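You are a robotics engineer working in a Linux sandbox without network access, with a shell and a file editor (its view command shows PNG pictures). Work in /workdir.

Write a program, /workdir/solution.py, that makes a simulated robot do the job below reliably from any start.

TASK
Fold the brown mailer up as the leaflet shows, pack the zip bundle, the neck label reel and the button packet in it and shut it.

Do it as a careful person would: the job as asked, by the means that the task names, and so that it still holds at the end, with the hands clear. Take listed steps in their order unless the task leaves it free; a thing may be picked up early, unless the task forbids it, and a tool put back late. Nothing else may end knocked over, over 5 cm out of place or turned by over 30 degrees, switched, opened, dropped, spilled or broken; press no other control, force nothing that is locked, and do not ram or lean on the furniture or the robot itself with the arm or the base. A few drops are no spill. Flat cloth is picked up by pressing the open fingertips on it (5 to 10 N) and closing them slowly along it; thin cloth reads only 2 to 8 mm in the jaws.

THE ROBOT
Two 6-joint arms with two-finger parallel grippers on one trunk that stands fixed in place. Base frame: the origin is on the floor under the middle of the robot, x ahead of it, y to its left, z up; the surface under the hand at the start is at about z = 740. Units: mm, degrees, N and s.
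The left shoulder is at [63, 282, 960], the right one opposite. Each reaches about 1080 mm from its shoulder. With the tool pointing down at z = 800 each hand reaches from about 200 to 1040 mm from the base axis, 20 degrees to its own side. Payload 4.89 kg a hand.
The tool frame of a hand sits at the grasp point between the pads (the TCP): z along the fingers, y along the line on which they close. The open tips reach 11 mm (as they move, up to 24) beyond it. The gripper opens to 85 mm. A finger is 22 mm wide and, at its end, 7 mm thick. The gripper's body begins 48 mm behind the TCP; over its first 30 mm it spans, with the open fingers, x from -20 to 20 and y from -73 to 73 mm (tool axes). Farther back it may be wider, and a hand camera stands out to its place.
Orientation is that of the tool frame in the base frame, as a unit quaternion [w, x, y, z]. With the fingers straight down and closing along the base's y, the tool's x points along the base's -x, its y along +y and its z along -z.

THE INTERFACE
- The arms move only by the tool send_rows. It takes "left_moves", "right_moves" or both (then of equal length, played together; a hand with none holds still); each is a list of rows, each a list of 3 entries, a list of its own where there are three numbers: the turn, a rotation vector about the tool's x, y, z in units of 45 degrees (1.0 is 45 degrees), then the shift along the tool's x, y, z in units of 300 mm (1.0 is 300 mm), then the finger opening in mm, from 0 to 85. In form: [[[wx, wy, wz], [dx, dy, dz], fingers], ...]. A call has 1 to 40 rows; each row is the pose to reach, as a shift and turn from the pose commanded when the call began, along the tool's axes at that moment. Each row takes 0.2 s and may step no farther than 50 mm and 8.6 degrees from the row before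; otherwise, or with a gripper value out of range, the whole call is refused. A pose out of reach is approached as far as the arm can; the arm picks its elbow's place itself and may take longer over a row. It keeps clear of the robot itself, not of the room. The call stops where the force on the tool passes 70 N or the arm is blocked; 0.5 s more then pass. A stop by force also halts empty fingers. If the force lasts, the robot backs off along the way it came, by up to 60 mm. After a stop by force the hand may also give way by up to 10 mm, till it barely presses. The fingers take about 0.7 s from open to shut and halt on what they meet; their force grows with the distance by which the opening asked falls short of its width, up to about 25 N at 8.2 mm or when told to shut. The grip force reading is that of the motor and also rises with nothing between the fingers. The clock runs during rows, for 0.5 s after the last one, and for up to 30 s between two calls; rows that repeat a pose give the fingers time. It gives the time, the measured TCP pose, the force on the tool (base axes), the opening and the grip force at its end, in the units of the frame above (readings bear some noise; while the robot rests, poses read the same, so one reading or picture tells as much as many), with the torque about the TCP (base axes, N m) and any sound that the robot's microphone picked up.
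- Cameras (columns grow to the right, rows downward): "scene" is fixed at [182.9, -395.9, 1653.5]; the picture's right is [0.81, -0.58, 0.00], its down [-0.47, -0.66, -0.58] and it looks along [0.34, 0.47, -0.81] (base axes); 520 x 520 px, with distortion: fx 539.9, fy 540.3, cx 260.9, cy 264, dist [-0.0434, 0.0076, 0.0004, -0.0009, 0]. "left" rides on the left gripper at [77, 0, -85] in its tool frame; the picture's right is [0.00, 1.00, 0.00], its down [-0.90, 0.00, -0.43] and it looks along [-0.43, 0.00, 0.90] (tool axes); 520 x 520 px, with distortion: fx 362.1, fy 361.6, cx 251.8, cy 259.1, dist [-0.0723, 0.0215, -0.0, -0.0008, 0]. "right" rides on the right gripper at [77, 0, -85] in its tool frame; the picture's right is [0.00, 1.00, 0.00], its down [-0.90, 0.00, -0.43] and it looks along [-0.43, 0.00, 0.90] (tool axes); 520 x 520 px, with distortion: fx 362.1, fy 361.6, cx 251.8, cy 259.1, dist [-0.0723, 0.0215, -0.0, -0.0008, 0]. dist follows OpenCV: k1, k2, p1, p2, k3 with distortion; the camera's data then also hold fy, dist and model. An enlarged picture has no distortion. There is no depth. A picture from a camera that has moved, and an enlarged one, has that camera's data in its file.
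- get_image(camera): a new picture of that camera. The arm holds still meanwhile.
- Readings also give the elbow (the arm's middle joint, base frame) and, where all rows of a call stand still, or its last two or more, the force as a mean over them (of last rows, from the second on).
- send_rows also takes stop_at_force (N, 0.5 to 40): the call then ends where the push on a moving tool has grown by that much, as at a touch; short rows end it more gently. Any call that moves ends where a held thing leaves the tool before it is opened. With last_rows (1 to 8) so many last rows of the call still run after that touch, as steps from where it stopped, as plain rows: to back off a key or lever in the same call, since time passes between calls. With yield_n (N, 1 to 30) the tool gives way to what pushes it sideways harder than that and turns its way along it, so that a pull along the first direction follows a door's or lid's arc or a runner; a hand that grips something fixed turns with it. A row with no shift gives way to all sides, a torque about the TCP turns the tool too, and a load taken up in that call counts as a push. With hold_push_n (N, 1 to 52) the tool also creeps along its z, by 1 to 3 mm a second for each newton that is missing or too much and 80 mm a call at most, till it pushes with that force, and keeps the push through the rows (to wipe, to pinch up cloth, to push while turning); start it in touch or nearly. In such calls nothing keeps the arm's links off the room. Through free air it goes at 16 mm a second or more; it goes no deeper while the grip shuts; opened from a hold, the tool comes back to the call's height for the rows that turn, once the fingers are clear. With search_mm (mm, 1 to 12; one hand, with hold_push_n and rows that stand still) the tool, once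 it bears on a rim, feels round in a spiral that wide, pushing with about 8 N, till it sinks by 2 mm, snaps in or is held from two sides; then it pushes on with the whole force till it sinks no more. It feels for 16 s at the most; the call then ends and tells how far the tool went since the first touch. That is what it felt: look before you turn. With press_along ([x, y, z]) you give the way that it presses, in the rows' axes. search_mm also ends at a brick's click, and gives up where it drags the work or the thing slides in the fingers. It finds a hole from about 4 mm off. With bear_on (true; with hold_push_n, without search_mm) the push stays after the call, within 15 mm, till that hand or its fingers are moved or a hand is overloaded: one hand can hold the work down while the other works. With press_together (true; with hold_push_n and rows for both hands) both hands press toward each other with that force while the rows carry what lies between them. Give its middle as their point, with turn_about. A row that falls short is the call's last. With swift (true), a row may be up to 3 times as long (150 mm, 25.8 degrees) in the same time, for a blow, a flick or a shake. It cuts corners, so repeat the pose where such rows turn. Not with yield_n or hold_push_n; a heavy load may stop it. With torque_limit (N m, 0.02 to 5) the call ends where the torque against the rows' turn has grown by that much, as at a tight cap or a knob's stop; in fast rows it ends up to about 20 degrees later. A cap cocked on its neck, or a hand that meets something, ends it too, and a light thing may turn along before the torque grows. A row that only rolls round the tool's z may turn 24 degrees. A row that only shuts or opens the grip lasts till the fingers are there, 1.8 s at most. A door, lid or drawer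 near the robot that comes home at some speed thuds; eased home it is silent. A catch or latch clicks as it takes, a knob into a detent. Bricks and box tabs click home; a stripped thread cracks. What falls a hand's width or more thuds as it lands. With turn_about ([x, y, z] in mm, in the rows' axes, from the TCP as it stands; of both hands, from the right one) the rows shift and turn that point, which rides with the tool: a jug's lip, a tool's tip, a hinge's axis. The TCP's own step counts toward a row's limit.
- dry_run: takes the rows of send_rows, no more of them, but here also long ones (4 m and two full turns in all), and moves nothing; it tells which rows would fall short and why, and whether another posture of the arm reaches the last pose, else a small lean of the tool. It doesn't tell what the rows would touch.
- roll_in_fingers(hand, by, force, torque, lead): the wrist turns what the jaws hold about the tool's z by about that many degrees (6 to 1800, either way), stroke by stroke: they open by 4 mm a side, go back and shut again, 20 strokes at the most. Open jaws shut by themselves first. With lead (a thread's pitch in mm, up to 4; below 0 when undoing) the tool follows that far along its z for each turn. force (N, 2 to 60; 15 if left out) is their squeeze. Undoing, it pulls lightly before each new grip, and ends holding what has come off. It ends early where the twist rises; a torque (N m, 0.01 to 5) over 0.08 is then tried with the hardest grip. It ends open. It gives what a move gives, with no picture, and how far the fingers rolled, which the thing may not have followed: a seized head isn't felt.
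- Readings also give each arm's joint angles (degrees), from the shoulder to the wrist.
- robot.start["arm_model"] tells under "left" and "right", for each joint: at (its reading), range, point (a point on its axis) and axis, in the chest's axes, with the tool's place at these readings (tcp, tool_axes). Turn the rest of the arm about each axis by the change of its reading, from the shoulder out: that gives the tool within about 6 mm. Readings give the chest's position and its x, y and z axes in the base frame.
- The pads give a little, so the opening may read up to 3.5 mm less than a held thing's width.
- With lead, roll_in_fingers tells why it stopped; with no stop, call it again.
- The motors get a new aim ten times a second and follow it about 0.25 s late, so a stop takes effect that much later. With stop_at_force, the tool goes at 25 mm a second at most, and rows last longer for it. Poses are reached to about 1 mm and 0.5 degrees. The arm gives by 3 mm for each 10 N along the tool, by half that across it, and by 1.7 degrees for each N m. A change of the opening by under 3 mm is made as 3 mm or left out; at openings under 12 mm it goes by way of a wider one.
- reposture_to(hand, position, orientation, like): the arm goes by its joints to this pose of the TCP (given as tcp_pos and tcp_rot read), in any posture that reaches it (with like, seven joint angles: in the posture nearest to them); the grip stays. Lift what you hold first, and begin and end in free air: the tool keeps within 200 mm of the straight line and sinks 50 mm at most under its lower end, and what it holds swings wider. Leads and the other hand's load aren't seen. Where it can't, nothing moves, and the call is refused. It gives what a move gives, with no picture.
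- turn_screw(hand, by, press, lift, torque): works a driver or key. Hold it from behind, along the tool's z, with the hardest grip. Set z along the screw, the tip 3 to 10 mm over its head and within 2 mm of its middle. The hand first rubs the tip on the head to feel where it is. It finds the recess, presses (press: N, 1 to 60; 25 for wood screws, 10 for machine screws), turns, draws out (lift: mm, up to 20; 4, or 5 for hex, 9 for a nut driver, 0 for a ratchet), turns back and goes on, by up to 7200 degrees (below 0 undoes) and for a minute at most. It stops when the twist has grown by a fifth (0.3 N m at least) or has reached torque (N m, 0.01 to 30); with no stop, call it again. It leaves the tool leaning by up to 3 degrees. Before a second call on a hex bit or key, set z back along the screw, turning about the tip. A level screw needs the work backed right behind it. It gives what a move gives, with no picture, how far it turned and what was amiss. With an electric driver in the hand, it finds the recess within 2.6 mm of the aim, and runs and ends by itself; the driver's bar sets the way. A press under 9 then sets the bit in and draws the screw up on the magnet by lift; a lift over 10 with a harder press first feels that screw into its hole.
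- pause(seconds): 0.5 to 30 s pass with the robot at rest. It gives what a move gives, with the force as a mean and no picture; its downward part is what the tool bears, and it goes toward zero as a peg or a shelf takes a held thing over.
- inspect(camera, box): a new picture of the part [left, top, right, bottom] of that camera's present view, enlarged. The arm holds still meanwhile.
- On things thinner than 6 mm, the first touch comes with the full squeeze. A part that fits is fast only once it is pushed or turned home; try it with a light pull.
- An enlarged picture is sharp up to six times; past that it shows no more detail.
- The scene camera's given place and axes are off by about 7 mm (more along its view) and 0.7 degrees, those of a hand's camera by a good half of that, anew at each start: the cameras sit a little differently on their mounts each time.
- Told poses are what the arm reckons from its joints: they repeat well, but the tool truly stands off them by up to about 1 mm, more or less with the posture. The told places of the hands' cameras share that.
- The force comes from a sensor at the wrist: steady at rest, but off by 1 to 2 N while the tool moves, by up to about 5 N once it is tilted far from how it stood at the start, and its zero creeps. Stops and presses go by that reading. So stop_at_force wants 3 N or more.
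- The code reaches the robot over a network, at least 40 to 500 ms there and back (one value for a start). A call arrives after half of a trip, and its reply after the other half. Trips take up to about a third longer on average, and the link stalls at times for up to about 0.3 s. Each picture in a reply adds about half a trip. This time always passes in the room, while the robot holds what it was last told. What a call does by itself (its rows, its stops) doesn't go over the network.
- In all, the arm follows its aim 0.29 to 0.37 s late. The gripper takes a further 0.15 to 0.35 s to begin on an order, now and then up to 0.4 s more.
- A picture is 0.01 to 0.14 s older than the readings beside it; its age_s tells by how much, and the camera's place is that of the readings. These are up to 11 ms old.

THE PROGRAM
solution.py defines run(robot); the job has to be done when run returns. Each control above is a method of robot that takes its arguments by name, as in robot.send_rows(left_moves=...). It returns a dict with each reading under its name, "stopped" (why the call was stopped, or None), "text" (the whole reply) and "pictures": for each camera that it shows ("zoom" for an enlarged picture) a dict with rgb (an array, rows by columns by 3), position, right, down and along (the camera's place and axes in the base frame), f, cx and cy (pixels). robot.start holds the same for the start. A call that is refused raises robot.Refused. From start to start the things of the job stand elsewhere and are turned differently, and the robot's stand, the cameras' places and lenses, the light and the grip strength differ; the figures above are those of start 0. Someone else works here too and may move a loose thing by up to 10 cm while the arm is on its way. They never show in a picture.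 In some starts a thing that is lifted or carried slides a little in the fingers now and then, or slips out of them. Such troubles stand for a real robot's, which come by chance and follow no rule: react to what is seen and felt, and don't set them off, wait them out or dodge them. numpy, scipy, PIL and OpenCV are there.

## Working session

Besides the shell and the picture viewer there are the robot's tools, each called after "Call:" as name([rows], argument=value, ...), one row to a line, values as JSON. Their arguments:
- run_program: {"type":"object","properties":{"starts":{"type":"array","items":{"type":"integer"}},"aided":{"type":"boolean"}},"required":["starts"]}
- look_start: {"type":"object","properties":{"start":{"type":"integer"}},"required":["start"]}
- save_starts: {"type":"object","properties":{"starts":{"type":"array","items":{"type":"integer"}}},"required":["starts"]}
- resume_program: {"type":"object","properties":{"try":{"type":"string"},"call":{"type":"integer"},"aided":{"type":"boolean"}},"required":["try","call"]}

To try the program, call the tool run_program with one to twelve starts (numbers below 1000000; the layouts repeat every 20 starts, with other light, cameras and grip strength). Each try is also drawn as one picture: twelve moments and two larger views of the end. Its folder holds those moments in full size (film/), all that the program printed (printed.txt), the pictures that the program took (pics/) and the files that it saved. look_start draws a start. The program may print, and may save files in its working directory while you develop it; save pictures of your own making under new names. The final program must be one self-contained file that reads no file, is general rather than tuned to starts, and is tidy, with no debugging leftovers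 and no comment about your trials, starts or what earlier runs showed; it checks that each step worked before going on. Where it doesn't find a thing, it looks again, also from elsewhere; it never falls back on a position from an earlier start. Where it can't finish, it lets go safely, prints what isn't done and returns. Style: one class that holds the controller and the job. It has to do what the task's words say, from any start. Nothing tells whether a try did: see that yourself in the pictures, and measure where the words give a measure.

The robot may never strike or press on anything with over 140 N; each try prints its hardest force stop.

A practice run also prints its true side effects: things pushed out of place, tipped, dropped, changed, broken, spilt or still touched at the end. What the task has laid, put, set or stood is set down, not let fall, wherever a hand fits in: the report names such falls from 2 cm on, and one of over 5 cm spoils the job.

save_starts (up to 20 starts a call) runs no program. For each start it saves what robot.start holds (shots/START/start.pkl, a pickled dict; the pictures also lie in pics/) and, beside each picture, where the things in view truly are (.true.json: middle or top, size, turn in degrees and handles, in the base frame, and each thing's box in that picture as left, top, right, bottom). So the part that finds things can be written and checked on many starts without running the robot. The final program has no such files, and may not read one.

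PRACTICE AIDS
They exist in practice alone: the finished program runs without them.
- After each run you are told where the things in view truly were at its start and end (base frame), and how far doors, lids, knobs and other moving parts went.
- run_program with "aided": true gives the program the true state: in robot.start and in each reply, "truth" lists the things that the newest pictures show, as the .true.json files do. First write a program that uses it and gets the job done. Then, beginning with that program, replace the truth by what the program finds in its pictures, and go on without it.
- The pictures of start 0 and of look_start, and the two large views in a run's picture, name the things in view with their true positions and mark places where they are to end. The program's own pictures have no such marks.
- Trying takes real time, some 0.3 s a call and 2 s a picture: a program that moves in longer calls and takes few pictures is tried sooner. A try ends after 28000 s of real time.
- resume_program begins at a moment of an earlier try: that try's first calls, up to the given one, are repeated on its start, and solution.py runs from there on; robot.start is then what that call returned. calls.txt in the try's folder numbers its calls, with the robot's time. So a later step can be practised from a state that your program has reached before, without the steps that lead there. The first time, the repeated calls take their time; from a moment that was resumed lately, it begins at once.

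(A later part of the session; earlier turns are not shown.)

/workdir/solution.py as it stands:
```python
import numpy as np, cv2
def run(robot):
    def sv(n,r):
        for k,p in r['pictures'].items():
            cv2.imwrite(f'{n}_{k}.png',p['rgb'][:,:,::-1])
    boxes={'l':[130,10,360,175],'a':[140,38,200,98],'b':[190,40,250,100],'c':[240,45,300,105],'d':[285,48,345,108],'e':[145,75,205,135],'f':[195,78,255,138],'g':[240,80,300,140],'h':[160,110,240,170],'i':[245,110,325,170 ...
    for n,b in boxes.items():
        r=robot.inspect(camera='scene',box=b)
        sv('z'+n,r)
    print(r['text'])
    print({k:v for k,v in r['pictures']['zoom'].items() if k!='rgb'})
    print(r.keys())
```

View /workdir/my/leaf.png

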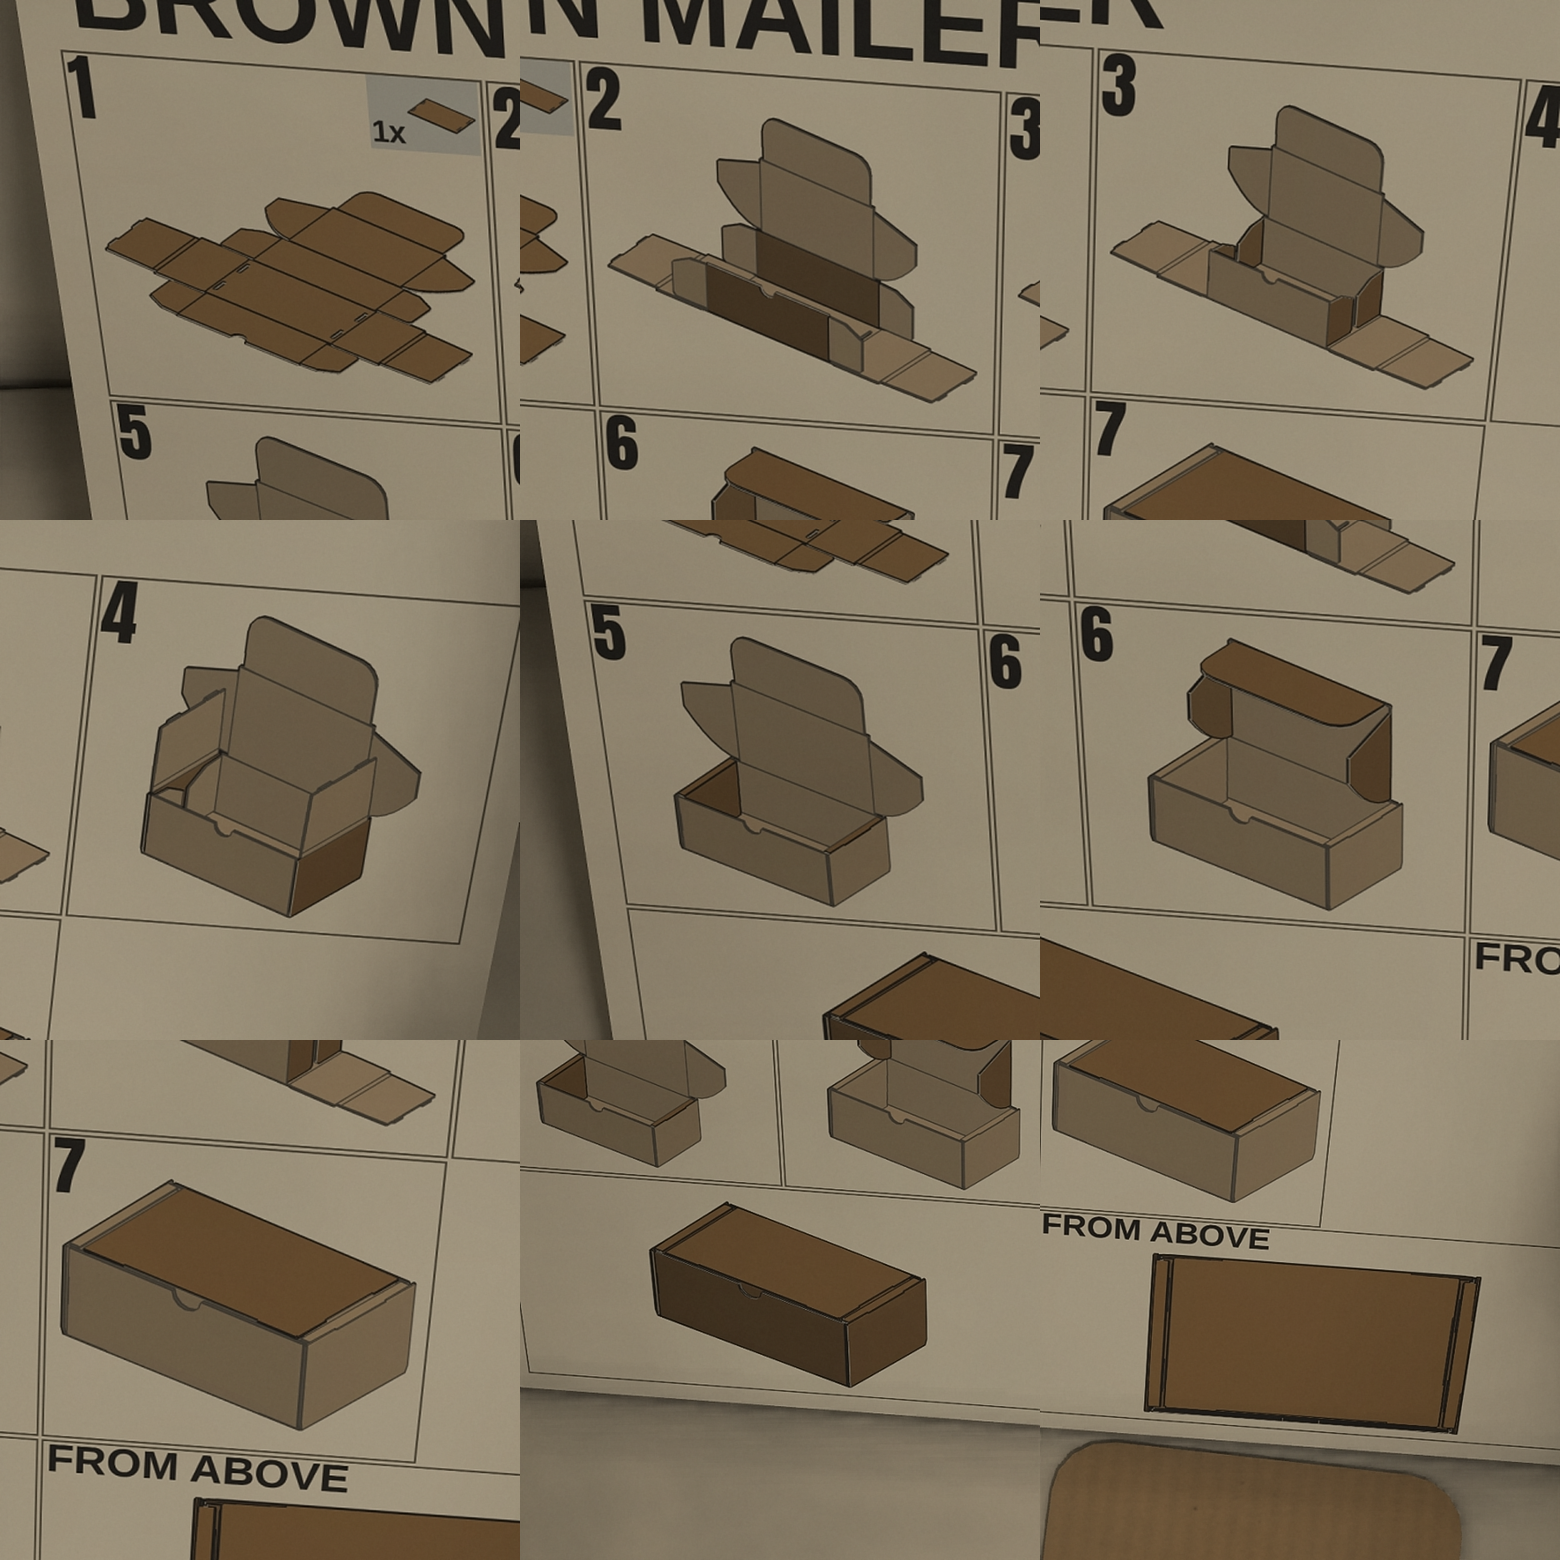

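```bash
cd /workdir; cat > my/rect.py <<'E'
import json,cv2,numpy as np,glob,sys
def load(p):
    c=json.load(open(p[:-4]+'.json')); c['rgb']=cv2.imread(p)
    for k in ('position','right','down','along'): c[k]=np.array(c[k])
    return c
def proj(c,P):
    d=P-c['position']; x=d@c['right']; y=d@c['down']; z=d@c['along']
    x=x/z;y=y/z
    if c.get('dist') is not None:
        k1,k2,p1,p2,k3=c['dist']; r2=x*x+y*y; f=1+k1*r2+k2*r2*r2+k3*r2**3
        x,y=x*f+2*p1*x*y+p2*(r2+2*x*x), y*f+p1*(r2+2*y*y)+2*p2*x*y
    return np.stack([c['cx']+c['f']*x,c['cy']+c.get('fy',c['f'])*y],-1)
E
cd runs/002_start1; python3 -c "
import cv2,numpy as np,glob
def f(n):
    p=glob.glob(f'**/z{n}_zoom.png',recursive=True)[0]
    print(cv2.imread(p).shape)
    return cv2.resize(cv2.imread(p),(780,780))
cv2.imwrite('/workdir/my/blank.png',np.vstack([np.hstack([f(c) for c in r]) for r in (('m','m3'),('m1','m2'))]))
"; cat printed.txt
```

```text
(520, 520, 3)
(520, 520, 3)
(520, 520, 3)
(520, 520, 3)
3.99 times; it has an f, cx and cy of its own
{'position': array([ 365.4,   72.6, 1836.5]), 'right': array([-0.0357, -0.9994,  0.    ]), 'down': array([-0.9813,  0.0351, -0.1892]), 'along': array([ 0.1891, -0.0068, -0.9819]), 'f': 1864.7, 'cx': 203.2, 'cy': 456.1, 'age_s': 0.037}
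dict_keys(['stopped', 'text', '3.99 times; it has an f, cx and cy of its own', 'truth', 'pictures'])
```

View /workdir/my/blank.png

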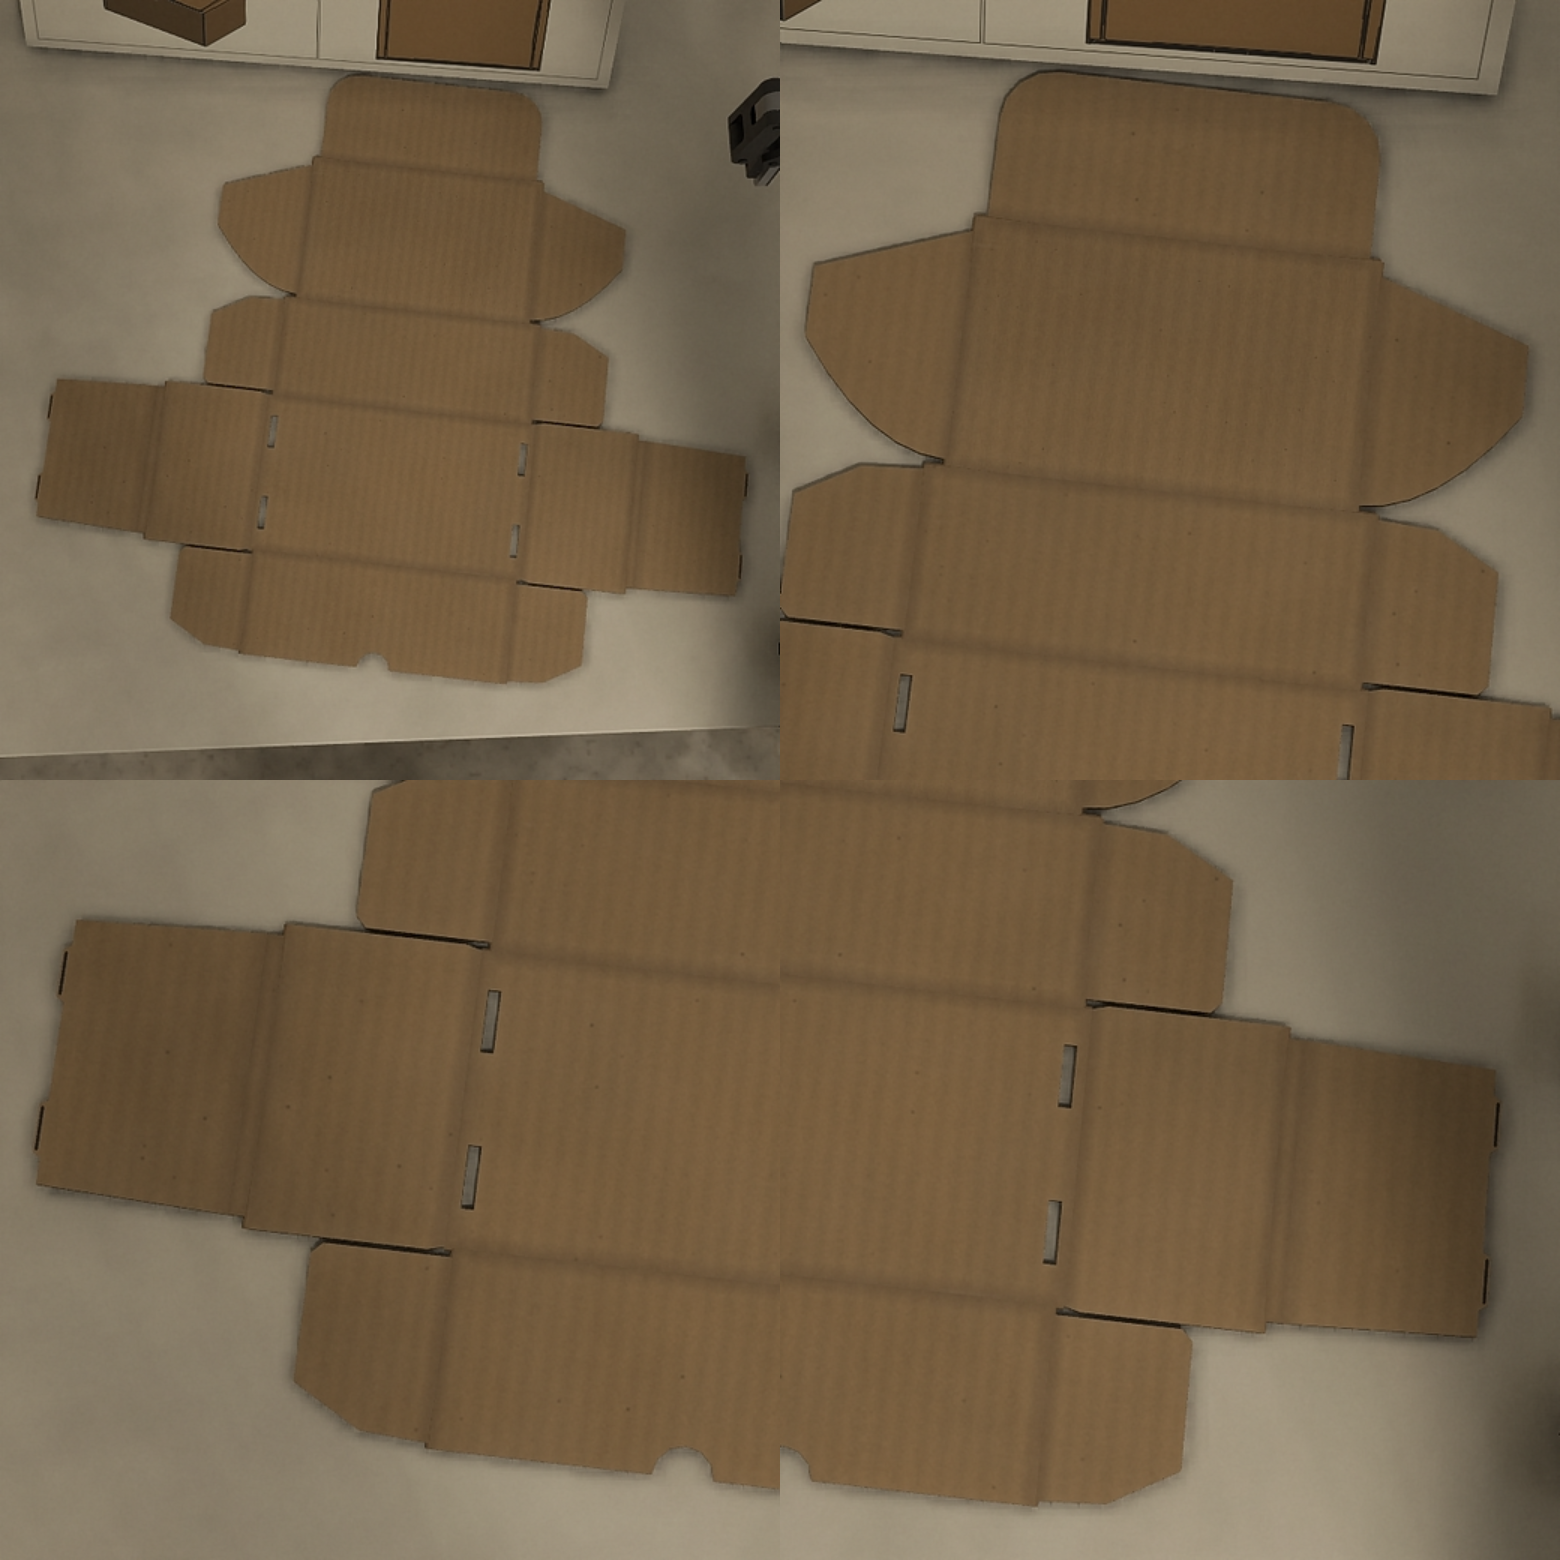

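```bash
cd /workdir; cat > my/geo.py <<'E'
import json, numpy as np, collections
# part geometry in mailer frame: u = toward lid, v = left
acc=collections.defaultdict(lambda: collections.defaultdict(list))
for i in range(20):
    T={}
    for c in ('left','right','scene'):
        for t in json.load(open(f'shots/{i}/pics/000_{c}.true.json'))['things']: T[t['name']]=t
    m=T['brown mailer']; c=np.array(m['centre'])
    a=np.radians(m['yaw']+90)
    if 'brown mailer tuck flap' in T:
        d=np.array(T['brown mailer tuck flap']['centre'])-c; a=np.arctan2(d[1],d[0])
    R=np.array([[np.cos(a),np.sin(a),0],[-np.sin(a),np.cos(a),0],[0,0,1]])
    for k,t in T.items():
        if k.startswith('brown mailer '):
            for f in ('centre','pivot','top'):
                if f in t: acc[k][f].append(R@(np.array(t[f])-c))
            if 'handles' in t: acc[k]['h'].append(R@(np.array(t['handles'][0])-c))
            if 'axis' in t: acc[k]['ax'].append(R@np.array(t['axis']))
for k in sorted(acc):
    print(k,len(list(acc[k].values())[0]),{f:np.round(np.mean(v,0),1).tolist() for f,v in acc[k].items()})
E
python3 my/geo.py
```

```text
brown mailer back wall 12 {'centre': [89.6, -0.3, 0.0], 'pivot': [53.9, -0.2, 0.0], 'ax': [-0.0, -1.0, 0.0]}
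brown mailer front wall 6 {'centre': [-89.4, 0.2, 0.0], 'pivot': [-54.2, 0.0, 0.0], 'ax': [0.0, 1.0, 0.0]}
brown mailer inside 20 {'top': [4.1, 0.0, 2.0]}
brown mailer left back ear 19 {'centre': [88.3, 113.8, 0.0], 'pivot': [90.3, 89.8, 0.0], 'h': [84.3, 131.8, 0.0], 'ax': [1.0, -0.0, 0.0]}
brown mailer left front ear 13 {'centre': [-87.9, 114.0, 0.0], 'pivot': [-90.2, 89.9, 0.0], 'h': [-84.0, 132.0, 0.0], 'ax': [1.0, -0.0, 0.0]}
brown mailer left inner wall 19 {'centre': [0.2, 206.2, 0.0], 'pivot': [0.2, 171.2, 0.0], 'h': [0.2, 233.3, 0.0], 'ax': [1.0, -0.0, 0.0]}
brown mailer left lid wing 15 {'centre': [177.1, 108.1, 0.0], 'pivot': [176.0, 81.8, 0.0], 'h': [187.0, 135.9, 0.0], 'ax': [1.0, -0.0, 0.0]}
brown mailer left outer wall 19 {'centre': [0.0, 129.0, 0.0], 'pivot': [0.1, 93.3, 0.0], 'ax': [1.0, -0.0, 0.0]}
brown mailer left wall top 19 {'centre': [0.1, 167.8, 0.0], 'pivot': [0.2, 164.2, 0.0], 'ax': [1.0, -0.0, 0.0]}
brown mailer lid 9 {'centre': [177.8, -0.0, 0.0], 'pivot': [125.0, 0.1, 0.0], 'ax': [-0.0, -1.0, 0.0]}
brown mailer right back ear 16 {'centre': [88.1, -113.9, 0.0], 'pivot': [90.2, -90.0, 0.0], 'h': [84.3, -132.0, 0.0], 'ax': [-1.0, 0.0, 0.0]}
brown mailer right front ear 8 {'centre': [-88.1, -114.0, 0.0], 'pivot': [-90.4, -90.0, 0.0], 'h': [-84.4, -131.8, 0.0], 'ax': [-1.0, 0.0, 0.0]}
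brown mailer right inner wall 16 {'centre': [-0.2, -206.1, 0.0], 'pivot': [-0.3, -170.9, 0.0], 'h': [-0.2, -233.4, 0.0], 'ax': [-1.0, 0.0, 0.0]}
brown mailer right lid wing 12 {'centre': [177.1, -108.1, 0.0], 'pivot': [175.8, -81.6, 0.0], 'h': [186.8, -135.8, 0.0], 'ax': [-1.0, -0.0, 0.0]}
brown mailer right outer wall 12 {'centre': [-0.0, -128.8, 0.0], 'pivot': [-0.2, -93.4, 0.0], 'ax': [-1.0, 0.0, 0.0]}
brown mailer right wall top 17 {'centre': [-0.3, -167.8, 0.0], 'pivot': [-0.1, -164.2, 0.0], 'ax': [-1.0, 0.0, 0.0]}
brown mailer tuck flap 7 {'centre': [261.8, -0.0, 0.0], 'pivot': [229.6, 0.1, 0.0], 'h': [285.9, -0.2, 0.0], 'ax': [-0.0, -1.0, 0.0]}
```

```bash
cd /workdir; cat > my/r1.py <<'E'
import sys; sys.path.insert(0,'my')
from rect import *
a=np.radians(-8.6); c0=np.array([522,34,743.])
U=np.array([np.cos(a),np.sin(a),0]); V=np.array([-np.sin(a),np.cos(a),0])
s=3
us=np.arange(310,-140,-1/s); vs=np.arange(260,-260,-1/s)
P=c0+us[:,None,None]*U+vs[None,:,None]*V
out=np.zeros((len(us),len(vs),3),np.uint8)
for n in ('012','013','014','015')[::1]:
    c=load(f'runs/002_start1/pics/{n}_zoom.png')
    q=proj(c,P).astype(np.float32)
    im=cv2.remap(c['rgb'],q[...,0],q[...,1],cv2.INTER_CUBIC)
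    ok=(q>2).all(-1)&(q<517).all(-1)
    out[ok]=im[ok]
c=load(f'runs/002_start1/pics/010_zoom.png');q=proj(c,P).astype(np.float32)
out=np.clip(out*1.4,0,255).astype(np.uint8)
for u in range(-140,310,20):
    y=int((310-u)*s); cv2.line(out,(0,y),(15,y),(0,0,255),1); cv2.putText(out,str(u),(18,y+4),0,0.4,(0,0,255))
    for v in range(-260,260,20): cv2.circle(out,(int((260-v)*s),y),1,(255,0,0),-1)
for v in range(-260,260,20):
    x=int((260-v)*s); cv2.putText(out,str(v),(x-10,12),0,0.4,(0,0,255))
cv2.imwrite('my/r1.png',out)
E
python3 my/r1.py
```

```text
(no output)
```

View /workdir/my/r1.png

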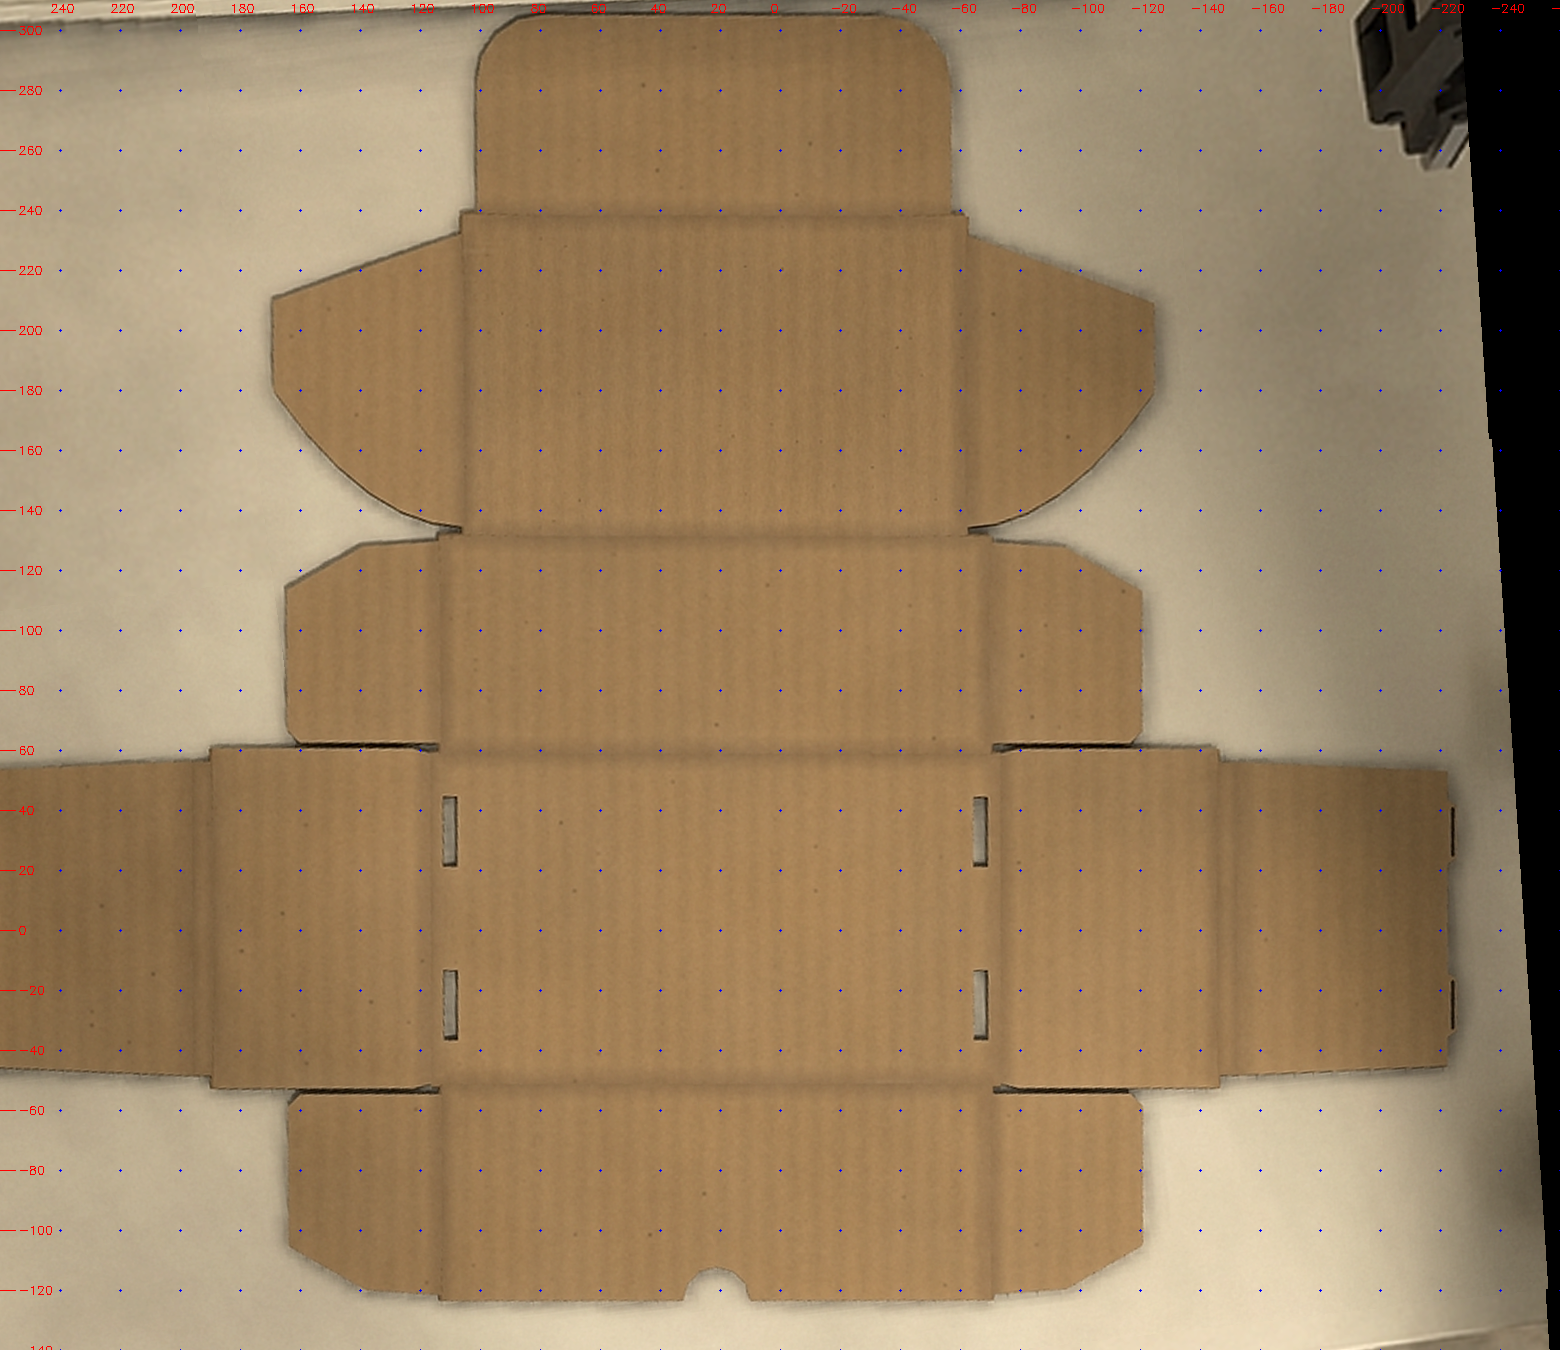

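```bash
cd /workdir; pip list 2>/dev/null | head -40; cat > my/lib.py <<'E'
import numpy as np, cv2
from scipy.spatial.transform import Rotation as Rot
HANDS=('left','right')
def rot(axis,deg):
    a=np.array(axis,float); return Rot.from_rotvec(a/np.linalg.norm(a)*np.radians(deg)).as_matrix()
def unit(v):
    v=np.array(v,float); return v/np.linalg.norm(v)
def frame(z,x):
    z=unit(z); x=np.array(x,float); x=unit(x-z*(x@z)); return np.stack([x,np.cross(z,x),z],1)
DOWN=frame([0,0,-1],[-1,0,0])
def ang(Ra,Rb): return np.degrees(Rot.from_matrix(Ra.T@Rb).magnitude())
class Bot:
    def __init__(s,robot):
        s.robot=robot; s.r=robot.start; s.cmd={}; s.grip={}; s.T={}
        for h in HANDS:
            s.sync(h); s.grip[h]=float(np.clip(s.r[h+'_opening'],0,85))
            if s.grip[h]<5: s.grip[h]=0
        s.take(s.r); s.n=0
    def take(s,r):
        if 'left_tcp_pos' in r: s.r=r
        t=r.get('truth')
        if t:
            if isinstance(t,dict): t=t['things']
            for x in t: s.T[x['name'].replace('brown mailer ','')]=x
            s.seen=[x['name'].replace('brown mailer ','') for x in t]
        return r
    def pose(s,h):
        q=s.r[h+'_tcp_rot']; return np.array(s.r[h+'_tcp_pos'],float),Rot.from_quat([q[1],q[2],q[3],q[0]]).as_matrix()
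    def force(s,h): return np.array(s.r[h+'_force'])
    def sync(s,h): s.cmd[h]=s.pose(h)
    def go(s,left=None,right=None,v=150,w=40,**kw):
        # each: list of (p,R,g)
        W={h:x for h,x in (('left',left),('right',right)) if x is not None}
        n=max(len(x) for x in W.values())
        cur={h:(*s.cmd[h],s.grip[h]) for h in W}; rows={h:[] for h in W}
        for i in range(n):
            nxt={}
            for h,x in W.items():
                t=x[min(i,len(x)-1)]; t=list(t)+[None]*(3-len(t))
                nxt[h]=tuple(cur[h][j] if t[j] is None else t[j] for j in range(3))
            k=max(1,*[int(np.ceil(max(np.linalg.norm(nxt[h][0]-cur[h][0])/(v*.2),ang(nxt[h][1],cur[h][1])/(w*.2))-1e-6)) for h in W])
            for h in W:
                rv=Rot.from_matrix(cur[h][1].T@nxt[h][1]).as_rotvec()
                for j in range(1,k+1):
                    f=j/k; rows[h].append((cur[h][0]+f*(np.array(nxt[h][0])-cur[h][0]),cur[h][1]@Rot.from_rotvec(rv*f).as_matrix(),nxt[h][2]))
            cur={h:(np.array(nxt[h][0],float),nxt[h][1],nxt[h][2]) for h in W}
        N=len(next(iter(rows.values())))
        for a in range(0,N,40):
            args={}
            for h in W:
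                p0,R0=s.cmd[h]
                args[h+'_moves']=[[(Rot.from_matrix(R0.T@R).as_rotvec()/(np.pi/4)).tolist(),(R0.T@(p-p0)/300).tolist(),float(g)] for p,R,g in rows[h][a:a+40]]
            r=s.take(s.robot.send_rows(**args,**kw))
            for h in W:
                p,R,g=rows[h][a:a+40][-1]; s.cmd[h]=(p,R); s.grip[h]=g
                if r['stopped'] or 'hold_push_n' in kw or 'yield_n' in kw: s.sync(h)
            if r['stopped']:
                print('STOP',r['stopped']); break
        return r
    def snap(s,name,cam,box=None):
        r=s.take(s.robot.inspect(camera=cam,box=box) if box is not None else s.robot.get_image(camera=cam))
        p=r['pictures']['zoom' if box is not None else cam]
        s.n+=1
        cv2.imwrite(f's{s.n:02d}_{name}.png',p['rgb'][:,:,::-1]); return p
    def log(s,tag=''):
        print(tag,'t',s.r['time'],*[f"| {h[0]} p{np.round(s.pose(h)[0],1)} e{np.round(s.pose(h)[0]-s.cmd[h][0],1)} F{s.force(h)} o{s.r[h+'_opening']}" for h in HANDS])
E
cat > my/mk.sh <<'E'
#!/bin/bash
# concatenates the lib and an experiment into solution.py
cat /workdir/my/lib.py "$@" > /workdir/solution.py
E
chmod +x my/mk.sh
cat > my/e1.py <<'E'
def run(robot):
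    b=Bot(robot)
    print(robot.start['truth'] if not isinstance(robot.start['truth'],list) else 'list')
    # right hand pointing down as a model; left camera looks at it
    r=b.go(right=[(np.array([560,-120,960.]),DOWN,85)])
    print(r['text']); print(r.keys(), r['pictures'].keys())
    Rl=frame(rot([1,0,0],-25.4)@np.array([0,-1,0.]),[0,0,1])
    Rl=frame([0,-np.cos(np.radians(25.4)),np.sin(np.radians(25.4))],[0,0,1])
    cam=np.array([560,230,1030.])
    r=b.go(left=[(cam-Rl@np.array([77,0,-85.]),Rl,85)])
    b.log()
    print(r['text'])
    b.snap('a','left')
    b.go(right=[(None,rot([0,0,1],-90)@DOWN,85)])
    for g in (85,40,0):
        b.go(right=[(None,None,g)])
        b.snap('b','left',[160,140,360,380]); b.log()
    b.snap('tip','left',[210,300,300,390])
    b.go(right=[(None,DOWN,0)])
    b.snap('c','left',[160,140,360,380]); b.log()
    b.snap('tip','left',[210,300,300,390])
    b.snap('r','right')
E
my/mk.sh my/e1.py
```

```text
(no output)
```

Call:
run_program(starts=[1], aided=true)

```text
start 1: the program ran to its end; ended at 23 s after 15 calls; force stops 0; side effects: none; picture: runs/003_start1/film.png
truly, at the start (base frame, mm): brown mailer middle [522.0, 34.0, 741.0], turned -99.0 degrees; zip bundle middle [428.0, 399.0, 748.0], turned 126.0 degrees; brown mailer inside top [526.0, 34.0, 743.0], turned -99.0 degrees; neck label reel middle [400.0, -248.0, 748.0], turned -98.0 degrees; button packet middle [542.0, -274.0, 748.0], turned 82.0 degrees; brown mailer right lid wing middle [681.0, -99.0, 741.0], turned to 0.0 degrees (shut 90.0, open 0.0); brown mailer right back ear middle [592.0, -91.0, 741.0], turned to 0.0 degrees (shut 90.0, open 0.0); brown mailer right inner wall middle [491.0, -169.0, 741.0],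 turned to 0.0 degrees (shut 90.0, open 0.0); brown mailer right wall top middle [497.0, -132.0, 741.0], turned to 0.0 degrees (shut 90.0, open 0.0); brown mailer right outer wall middle [503.0, -93.0, 741.0], turned to -0.0 degrees (shut 90.0, open 0.0); brown mailer lid middle [698.0, 8.0, 741.0], turned to -0.0 degrees (shut 90.0, open 0.0); brown mailer tuck flap middle [781.0, -5.0, 741.0], turned to -0.0 degrees (shut 90.0, open 0.0); brown mailer back wall middle [611.0, 21.0, 741.0], turned to -0.0 degrees (shut 90.0, open 0.0); brown mailer left inner wall middle [553.0, 238.0, 741.0], turned to 0.0 degrees (shut 90.0, open 0.0); brown mailer left wall top middle [547.0, 200.0, 741.0], turned to 0.0 degrees (shut 90.0, open 0.0); brown mailer left back ear middle [626.0, 134.0, 741.0], turned to 0.0 degrees (shut 90.0, open 0.0)
truly, at the end (base frame, mm): brown mailer middle [522.0, 34.0, 741.0], turned -99.0 degrees; zip bundle middle [428.0, 399.0, 748.0], turned 126.0 degrees; brown mailer inside top [526.0, 34.0, 743.0], turned -99.0 degrees; neck label reel middle [400.0, -248.0, 748.0], turned -98.0 degrees; button packet middle [542.0, -274.0, 748.0], turned 82.0 degrees; brown mailer right back ear middle [592.0, -91.0, 741.0], turned to 0.0 degrees (shut 90.0, open 0.0); brown mailer right outer wall middle [503.0, -93.0, 741.0], turned to -0.0 degrees (shut 90.0, open 0.0); brown mailer right wall top middle [497.0, -132.0, 741.0], turned to 0.0 degrees (shut 90.0, open 0.0); brown mailer right inner wall middle [491.0, -169.0, 741.0], turned to 0.0 degrees (shut 90.0, open 0.0); brown mailer right lid wing middle [681.0, -99.0, 741.0], turned to 0.0 degrees (shut 90.0, open 0.0); brown mailer left outer wall middle [542.0, 162.0, 741.0], turned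 to -0.0 degrees (shut 90.0, open 0.0); brown mailer left back ear middle [626.0, 134.0, 741.0], turned to 0.0 degrees (shut 90.0, open 0.0); brown mailer back wall middle [611.0, 21.0, 741.0], turned to -0.0 degrees (shut 90.0, open 0.0); brown mailer right front ear middle [418.0, -65.0, 741.0], turned to -0.0 degrees (shut 90.0, open 0.0); brown mailer left wall top middle [547.0, 200.0, 741.0], turned to 0.0 degrees (shut 90.0, open 0.0); brown mailer left front ear middle [452.0, 160.0, 741.0], turned to -0.0 degrees (shut 90.0, open 0.0)
truly, parts that move: brown mailer right lid wing turns from 90 (shut) to 0 (open) degrees: 0 at the start, 0 to 0 on the way, 0 at the end; brown mailer right back ear turns from 90 (shut) to 0 (open) degrees: 0 at the start, 0 to 0 on the way, 0 at the end; brown mailer right inner wall turns from 90 (shut) to 0 (open) degrees: 0 at the start, 0 to 0 on the way, 0 at the end; brown mailer right wall top turns from 90 (shut) to 0 (open) degrees: 0 at the start, 0 to 0 on the way, 0 at the end; brown mailer right outer wall turns from 90 (shut) to 0 (open) degrees: -0 at the start, -0 to -0 on the way, -0 at the end; brown mailer lid turns from 90 (shut) to 0 (open) degrees: -0 at the start, -0 to -0 on the way, -0 at the end; brown mailer tuck flap turns from 90 (shut) to 0 (open) degrees: -0 at the start, -0 to -0 on the way, -0 at the end; brown mailer back wall turns from 90 (shut) to 0 (open) degrees: -0 at the start, -0 to -0 on the way, -0 at the end
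: [-0.06, -0.04, 0.0]
left_opening: 85.1
left_grip_force: 0.0
left_joint angles: [-6.3, 19.2, 0.0, 83.2, 102.4, 90.0, -6.3]
left_elbow: [198.8, 428.0, 1360.9]
right_tcp_pos: [559.9, -119.9, 960.3]
right_tcp_rot: [0.001, 0.001, 1.0, -0.001]
right_force: [-1.2, 0.1, -0.2]
right_moment: [-0.02, -0.17, 0.0]
right_opening: 85.1
right_grip_force: 0.1
right_joint angles: [17.7, 15.4, 0.0, 99.9, 115.3, 90.1, 17.8]
right_elbow: [165.1, -379.0, 1369.9]
right joints allow a turn about the tool's z of: [150.0, -190.0]
chest position: [-0.2, 0.0, 960.1]
chest axes: [[1.0, 0.0, 0.0001], [0.0, 1.0, 0.0], [-0.0001, 0.0, 1.0]]
dict_keys(['stopped', 'text', 'time', 'left_tcp_pos', 'left_tcp_rot', 'left_force', 'left_moment', 'left_opening', 'left_grip_force', 'left_joint angles', 'left_elbow', 'right_tcp_pos', 'right_tcp_rot', 'right_force', 'right_moment', 'right_opening', 'right_grip_force', 'right_joint angles', 'right_elbow', "right joints allow a turn about the tool's z of", 'chest position', 'chest axes', 'truth', 'pictures']) dict_keys([])
 t 6.3 | l p[560.3 120.6 996.3] e[ 0.3  0.4 -0.6] F[-4.3 -2.8  2. ] o85.1 | r p[ 560.2 -120.1  960.2] e[ 0.2 -0.1  0.2] F[-0.6  0.  -0.3] o85.1
time: 6.3
left_tcp_pos: [560.3, 120.6, 996.3]
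left_tcp_rot: [0.598, 0.378, -0.379, 0.597]
left_force: [-4.3, -2.8, 2.0]
left_moment: [0.15, 0.29, 0.59]
left_opening: 85.1
left_grip_force: 0.0
left_joint angles: [-6.2, 52.5, 0.0, 88.0, -26.4, 26.0, -75.6]
left_elbow: [395.9, 448.9, 1218.0]
right_tcp_pos: [560.2, -120.1, 960.2]
right_tcp_rot: [0.0, 0.001, 1.0, 0.0]
right_force: [-0.6, 0.0, -0.3]
right_moment: [0.0, -0.08, -0.01]
right_opening: 85.1
right_grip_force: 0.0
right_joint angles: [17.7, 15.4, 0.0, 99.8, 115.3, 90.0, 17.7]
right_elbow: [166.1, -379.1, 1370.0]
left joints allow a turn about the tool's z of: [100.0, -250.0]
chest position: [-0.1, 0.0, 960.1]
chest axes: [[1.0, 0.0, 0.0], [0.0, 1.0, 0.0], [0.0, 0.0, 1.0]]
 t 11.7 | l p[560.  120.5 996.4] e[ 0.   0.3 -0.5] F[-4.3 -3.1  1.9] o85.1 | r p[ 560.2 -120.1  960.3] e[ 0.2 -0.1  0.3] F[ 0.  -0.1  0.5] o85.1
 t 14.3 | l p[560.  120.5 996.4] e[ 0.   0.3 -0.5] F[-4.1 -2.8  1.9] o85.1 | r p[ 560.2 -120.1  960.3] e[ 0.2 -0.1  0.3] F[0.1 0.1 0.5] o40.3
 t 16.8 | l p[560.  120.5 996.4] e[ 0.   0.3 -0.5] F[-4.1 -2.8  1.7] o85.1 | r p[ 560.2 -120.1  960.3] e[ 0.2 -0.1  0.3] F[ 0.3 -0.1  0.5] o0.0
 t 21.5 | l p[560.  120.5 996.4] e[ 0.   0.3 -0.5] F[-4.2 -2.6  1.8] o85.1 | r p[ 560.1 -120.2  960.3] e[ 0.1 -0.2  0.3] F[-0.6 -0.8  0. ] o0.0
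```

```bash
cd /workdir; cat > my/mont.py <<'E'
import sys,glob,cv2,numpy as np,os
# usage: mont.py rundir [cols] [size] [pattern]
d=sys.argv[1]; cols=int(sys.argv[2]) if len(sys.argv)>2 else 4; sz=int(sys.argv[3]) if len(sys.argv)>3 else 390
pat=sys.argv[4] if len(sys.argv)>4 else 's[0-9]*.png'
d=sorted(glob.glob(f'/workdir/runs/{d}*'))[0] if not os.path.isdir(d) else d
fs=[f for p in pat.split(',') for f in sorted(glob.glob(d+'/'+p))]
ims=[]
for f in fs:
    im=cv2.imread(f); im=np.clip(im*(215/np.percentile(im,98)),0,255).astype(np.uint8)
    k=sz/max(im.shape[:2]); im=cv2.resize(im,None,fx=k,fy=k,interpolation=cv2.INTER_AREA if k<1 else cv2.INTER_CUBIC)
    c=np.zeros((sz,sz,3),np.uint8); c[:im.shape[0],:im.shape[1]]=im[:sz,:sz]
    cv2.putText(c,os.path.basename(f)[:-4],(4,14),0,0.5,(0,255,255),1); ims.append(c)
while len(ims)%cols: ims.append(np.zeros((sz,sz,3),np.uint8))
cv2.imwrite('/workdir/my/m.png',np.vstack([np.hstack(ims[i:i+cols]) for i in range(0,len(ims),cols)]))
E
python3 my/mont.py 003 4 390; head -c 600 runs/003_start1/printed.txt; pip list 2>/dev/null; which gcc g++ cc
```

```text
list
time: 1.9
left_tcp_pos: [693.6, 355.4, 1035.7]
left_tcp_rot: [0.001, 0.0, 1.0, 0.0]
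left_force: [-0.3, 0.4, -0.2]
left_moment: [-0.06, -0.04, 0.0]
left_opening: 85.1
left_grip_force: 0.0
left_joint angles: [-6.3, 19.2, 0.0, 83.2, 102.4, 90.0, -6.3]
left_elbow: [198.8, 428.0, 1360.9]
right_tcp_pos: [559.9, -119.9, 960.3]
right_tcp_rot: [0.001, 0.001, 1.0, -0.001]
right_force: [-1.2, 0.1, -0.2]
right_moment: [-0.02, -0.17, 0.0]
right_opening: 85.1
right_grip_force: 0.1
right_joint angles: [17.7, 15.4, 0.0, 99.9, 115.3, 90.1, 17.8]
right_elbow: [165.1, -379.0, 1369.9]
right joints allow a tuwhich: no gcc in (/usr/local/sbin:/usr/local/bin:/usr/sbin:/usr/bin:/sbin:/bin)
which: no g++ in (/usr/local/sbin:/usr/local/bin:/usr/sbin:/usr/bin:/sbin:/bin)
which: no cc in (/usr/local/sbin:/usr/local/bin:/usr/sbin:/usr/bin:/sbin:/bin)
```

View /workdir/my/m.png

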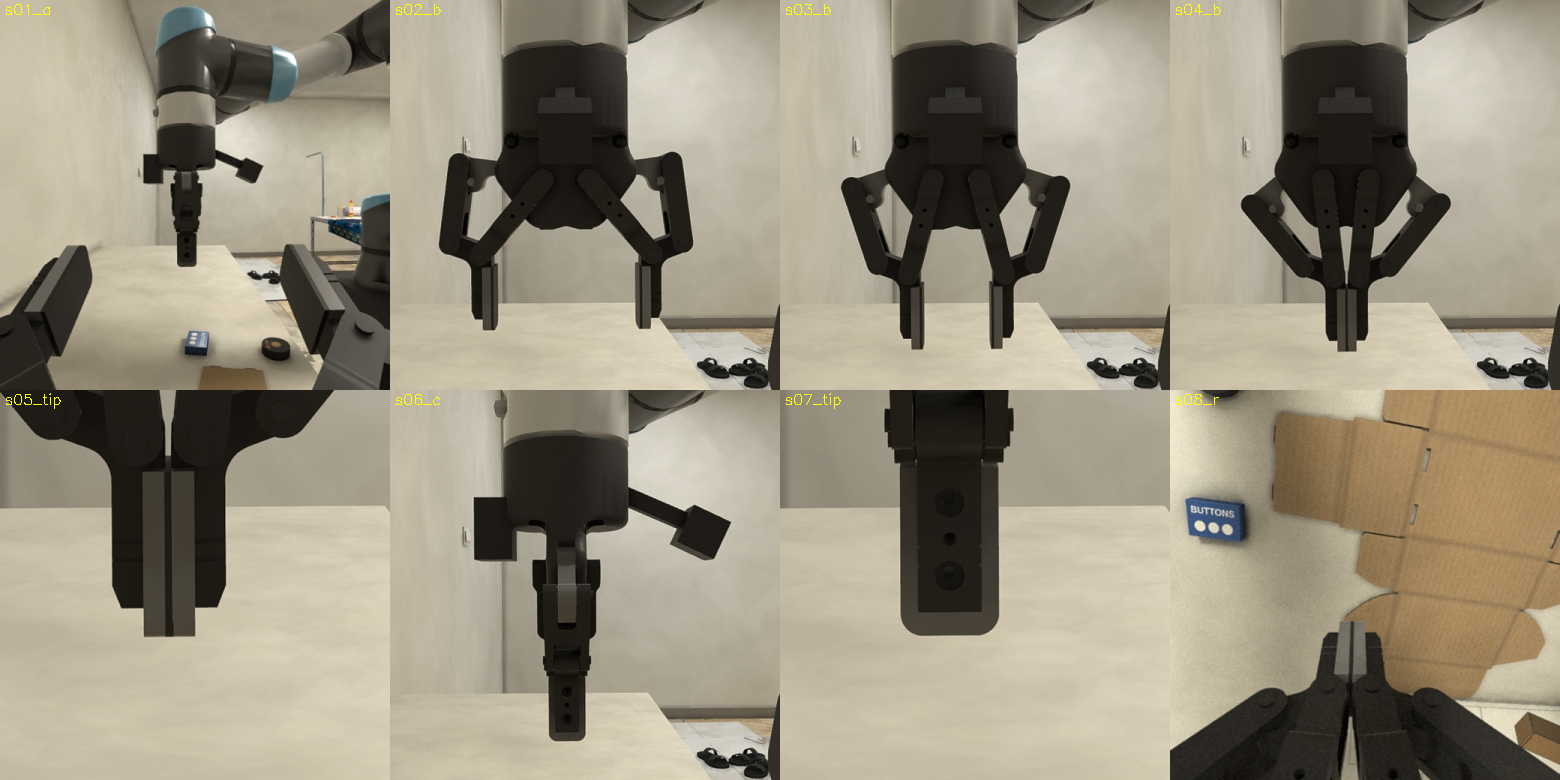

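```bash
cd /workdir
cat >> my/lib.py <<'E'
    def mframe(s):
        c=np.array(s.T['brown mailer']['centre'],float); a0=np.radians(s.T['brown mailer']['yaw']+90)
        s.c=np.array([c[0],c[1],740.]); s.a=a0; s.RM=rot([0,0,1],np.degrees(a0))
    def P(s,u,v,z): return s.c+s.RM@np.array([u,v,z],float)
    def tip(s,p,z=(0,0,-1),x=(-1,0,0),g=0,off=(0,0,24)):
        R=s.RM@frame(z,x); return (s.P(*p)-R@np.array(off,float),R,g)
    def angles(s,tag=''):
        sh=lambda k:''.join(w[0] if w not in('wing','wall','lid','flap') else w[:2] for w in k.split())
        m=s.T['brown mailer']
        print(tag,'ANG',m['centre'],m['yaw'],m['tilt'],{k:round(s.T[k]['now']) for k in s.seen if 'now' in s.T[k] and abs(s.T[k]['now'])>0.5})
E
cat > my/e2.py <<'E'
def run(robot):
    b=Bot(robot); b.mframe()
    print(b.c,b.a)
    # left holds the floor
    zl=(-0.25,-0.35,-1)
    b.go(left=[b.tip((30,45,120),zl,(0,1,0)),b.tip((30,45,12),zl,(0,1,0))],right=[b.tip((-135,-40,120),x=(0,-1,0)),b.tip((-135,-40,12),x=(0,-1,0))])
    b.log('above')
    b.go(left=[b.tip((30,45,-5),zl,(0,1,0))],v=10,stop_at_force=8); b.log('hold')
    b.go(left=[(None,)]*5,hold_push_n=15,bear_on=True); b.log('hold')
    b.go(right=[b.tip((-135,-40,-5),x=(0,-1,0))],v=10,stop_at_force=4); b.log('table')
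    print(b.r['text'])
    b.go(right=[b.tip((-135,-40,1),x=(0,-1,0))],v=10); b.log('table')
    b.go(right=[b.tip((-125,-40,1),x=(0,-1,0))],v=5,stop_at_force=4); b.log('edge')
    p0,R0=b.cmd['right']
    print('edge at',b.RM.T@(p0-b.c))
    b.snap('edge','scene',[190,270,310,390]); b.angles()
    for a in (3,6,10,15,20,30,40):
        r=np.radians(a); p=p0+b.RM@np.array([71*(1-np.cos(r))+0.7,0,71*np.sin(r)])
        b.go(right=[(p,R0,0)],v=20); b.log(a); b.angles()
    b.snap('up','scene',[190,270,310,390]); b.angles()
    b.go(right=[(p+b.RM@np.array([-30,0,0]),R0,0)],v=20); b.log('rel'); b.angles()
    for i in range(3):
        b.take(robot.pause(seconds=3)); b.angles()
    b.snap('rel','scene',[190,270,310,390]); b.angles()
E
my/mk.sh my/e2.py
```

```text
(no output)
```

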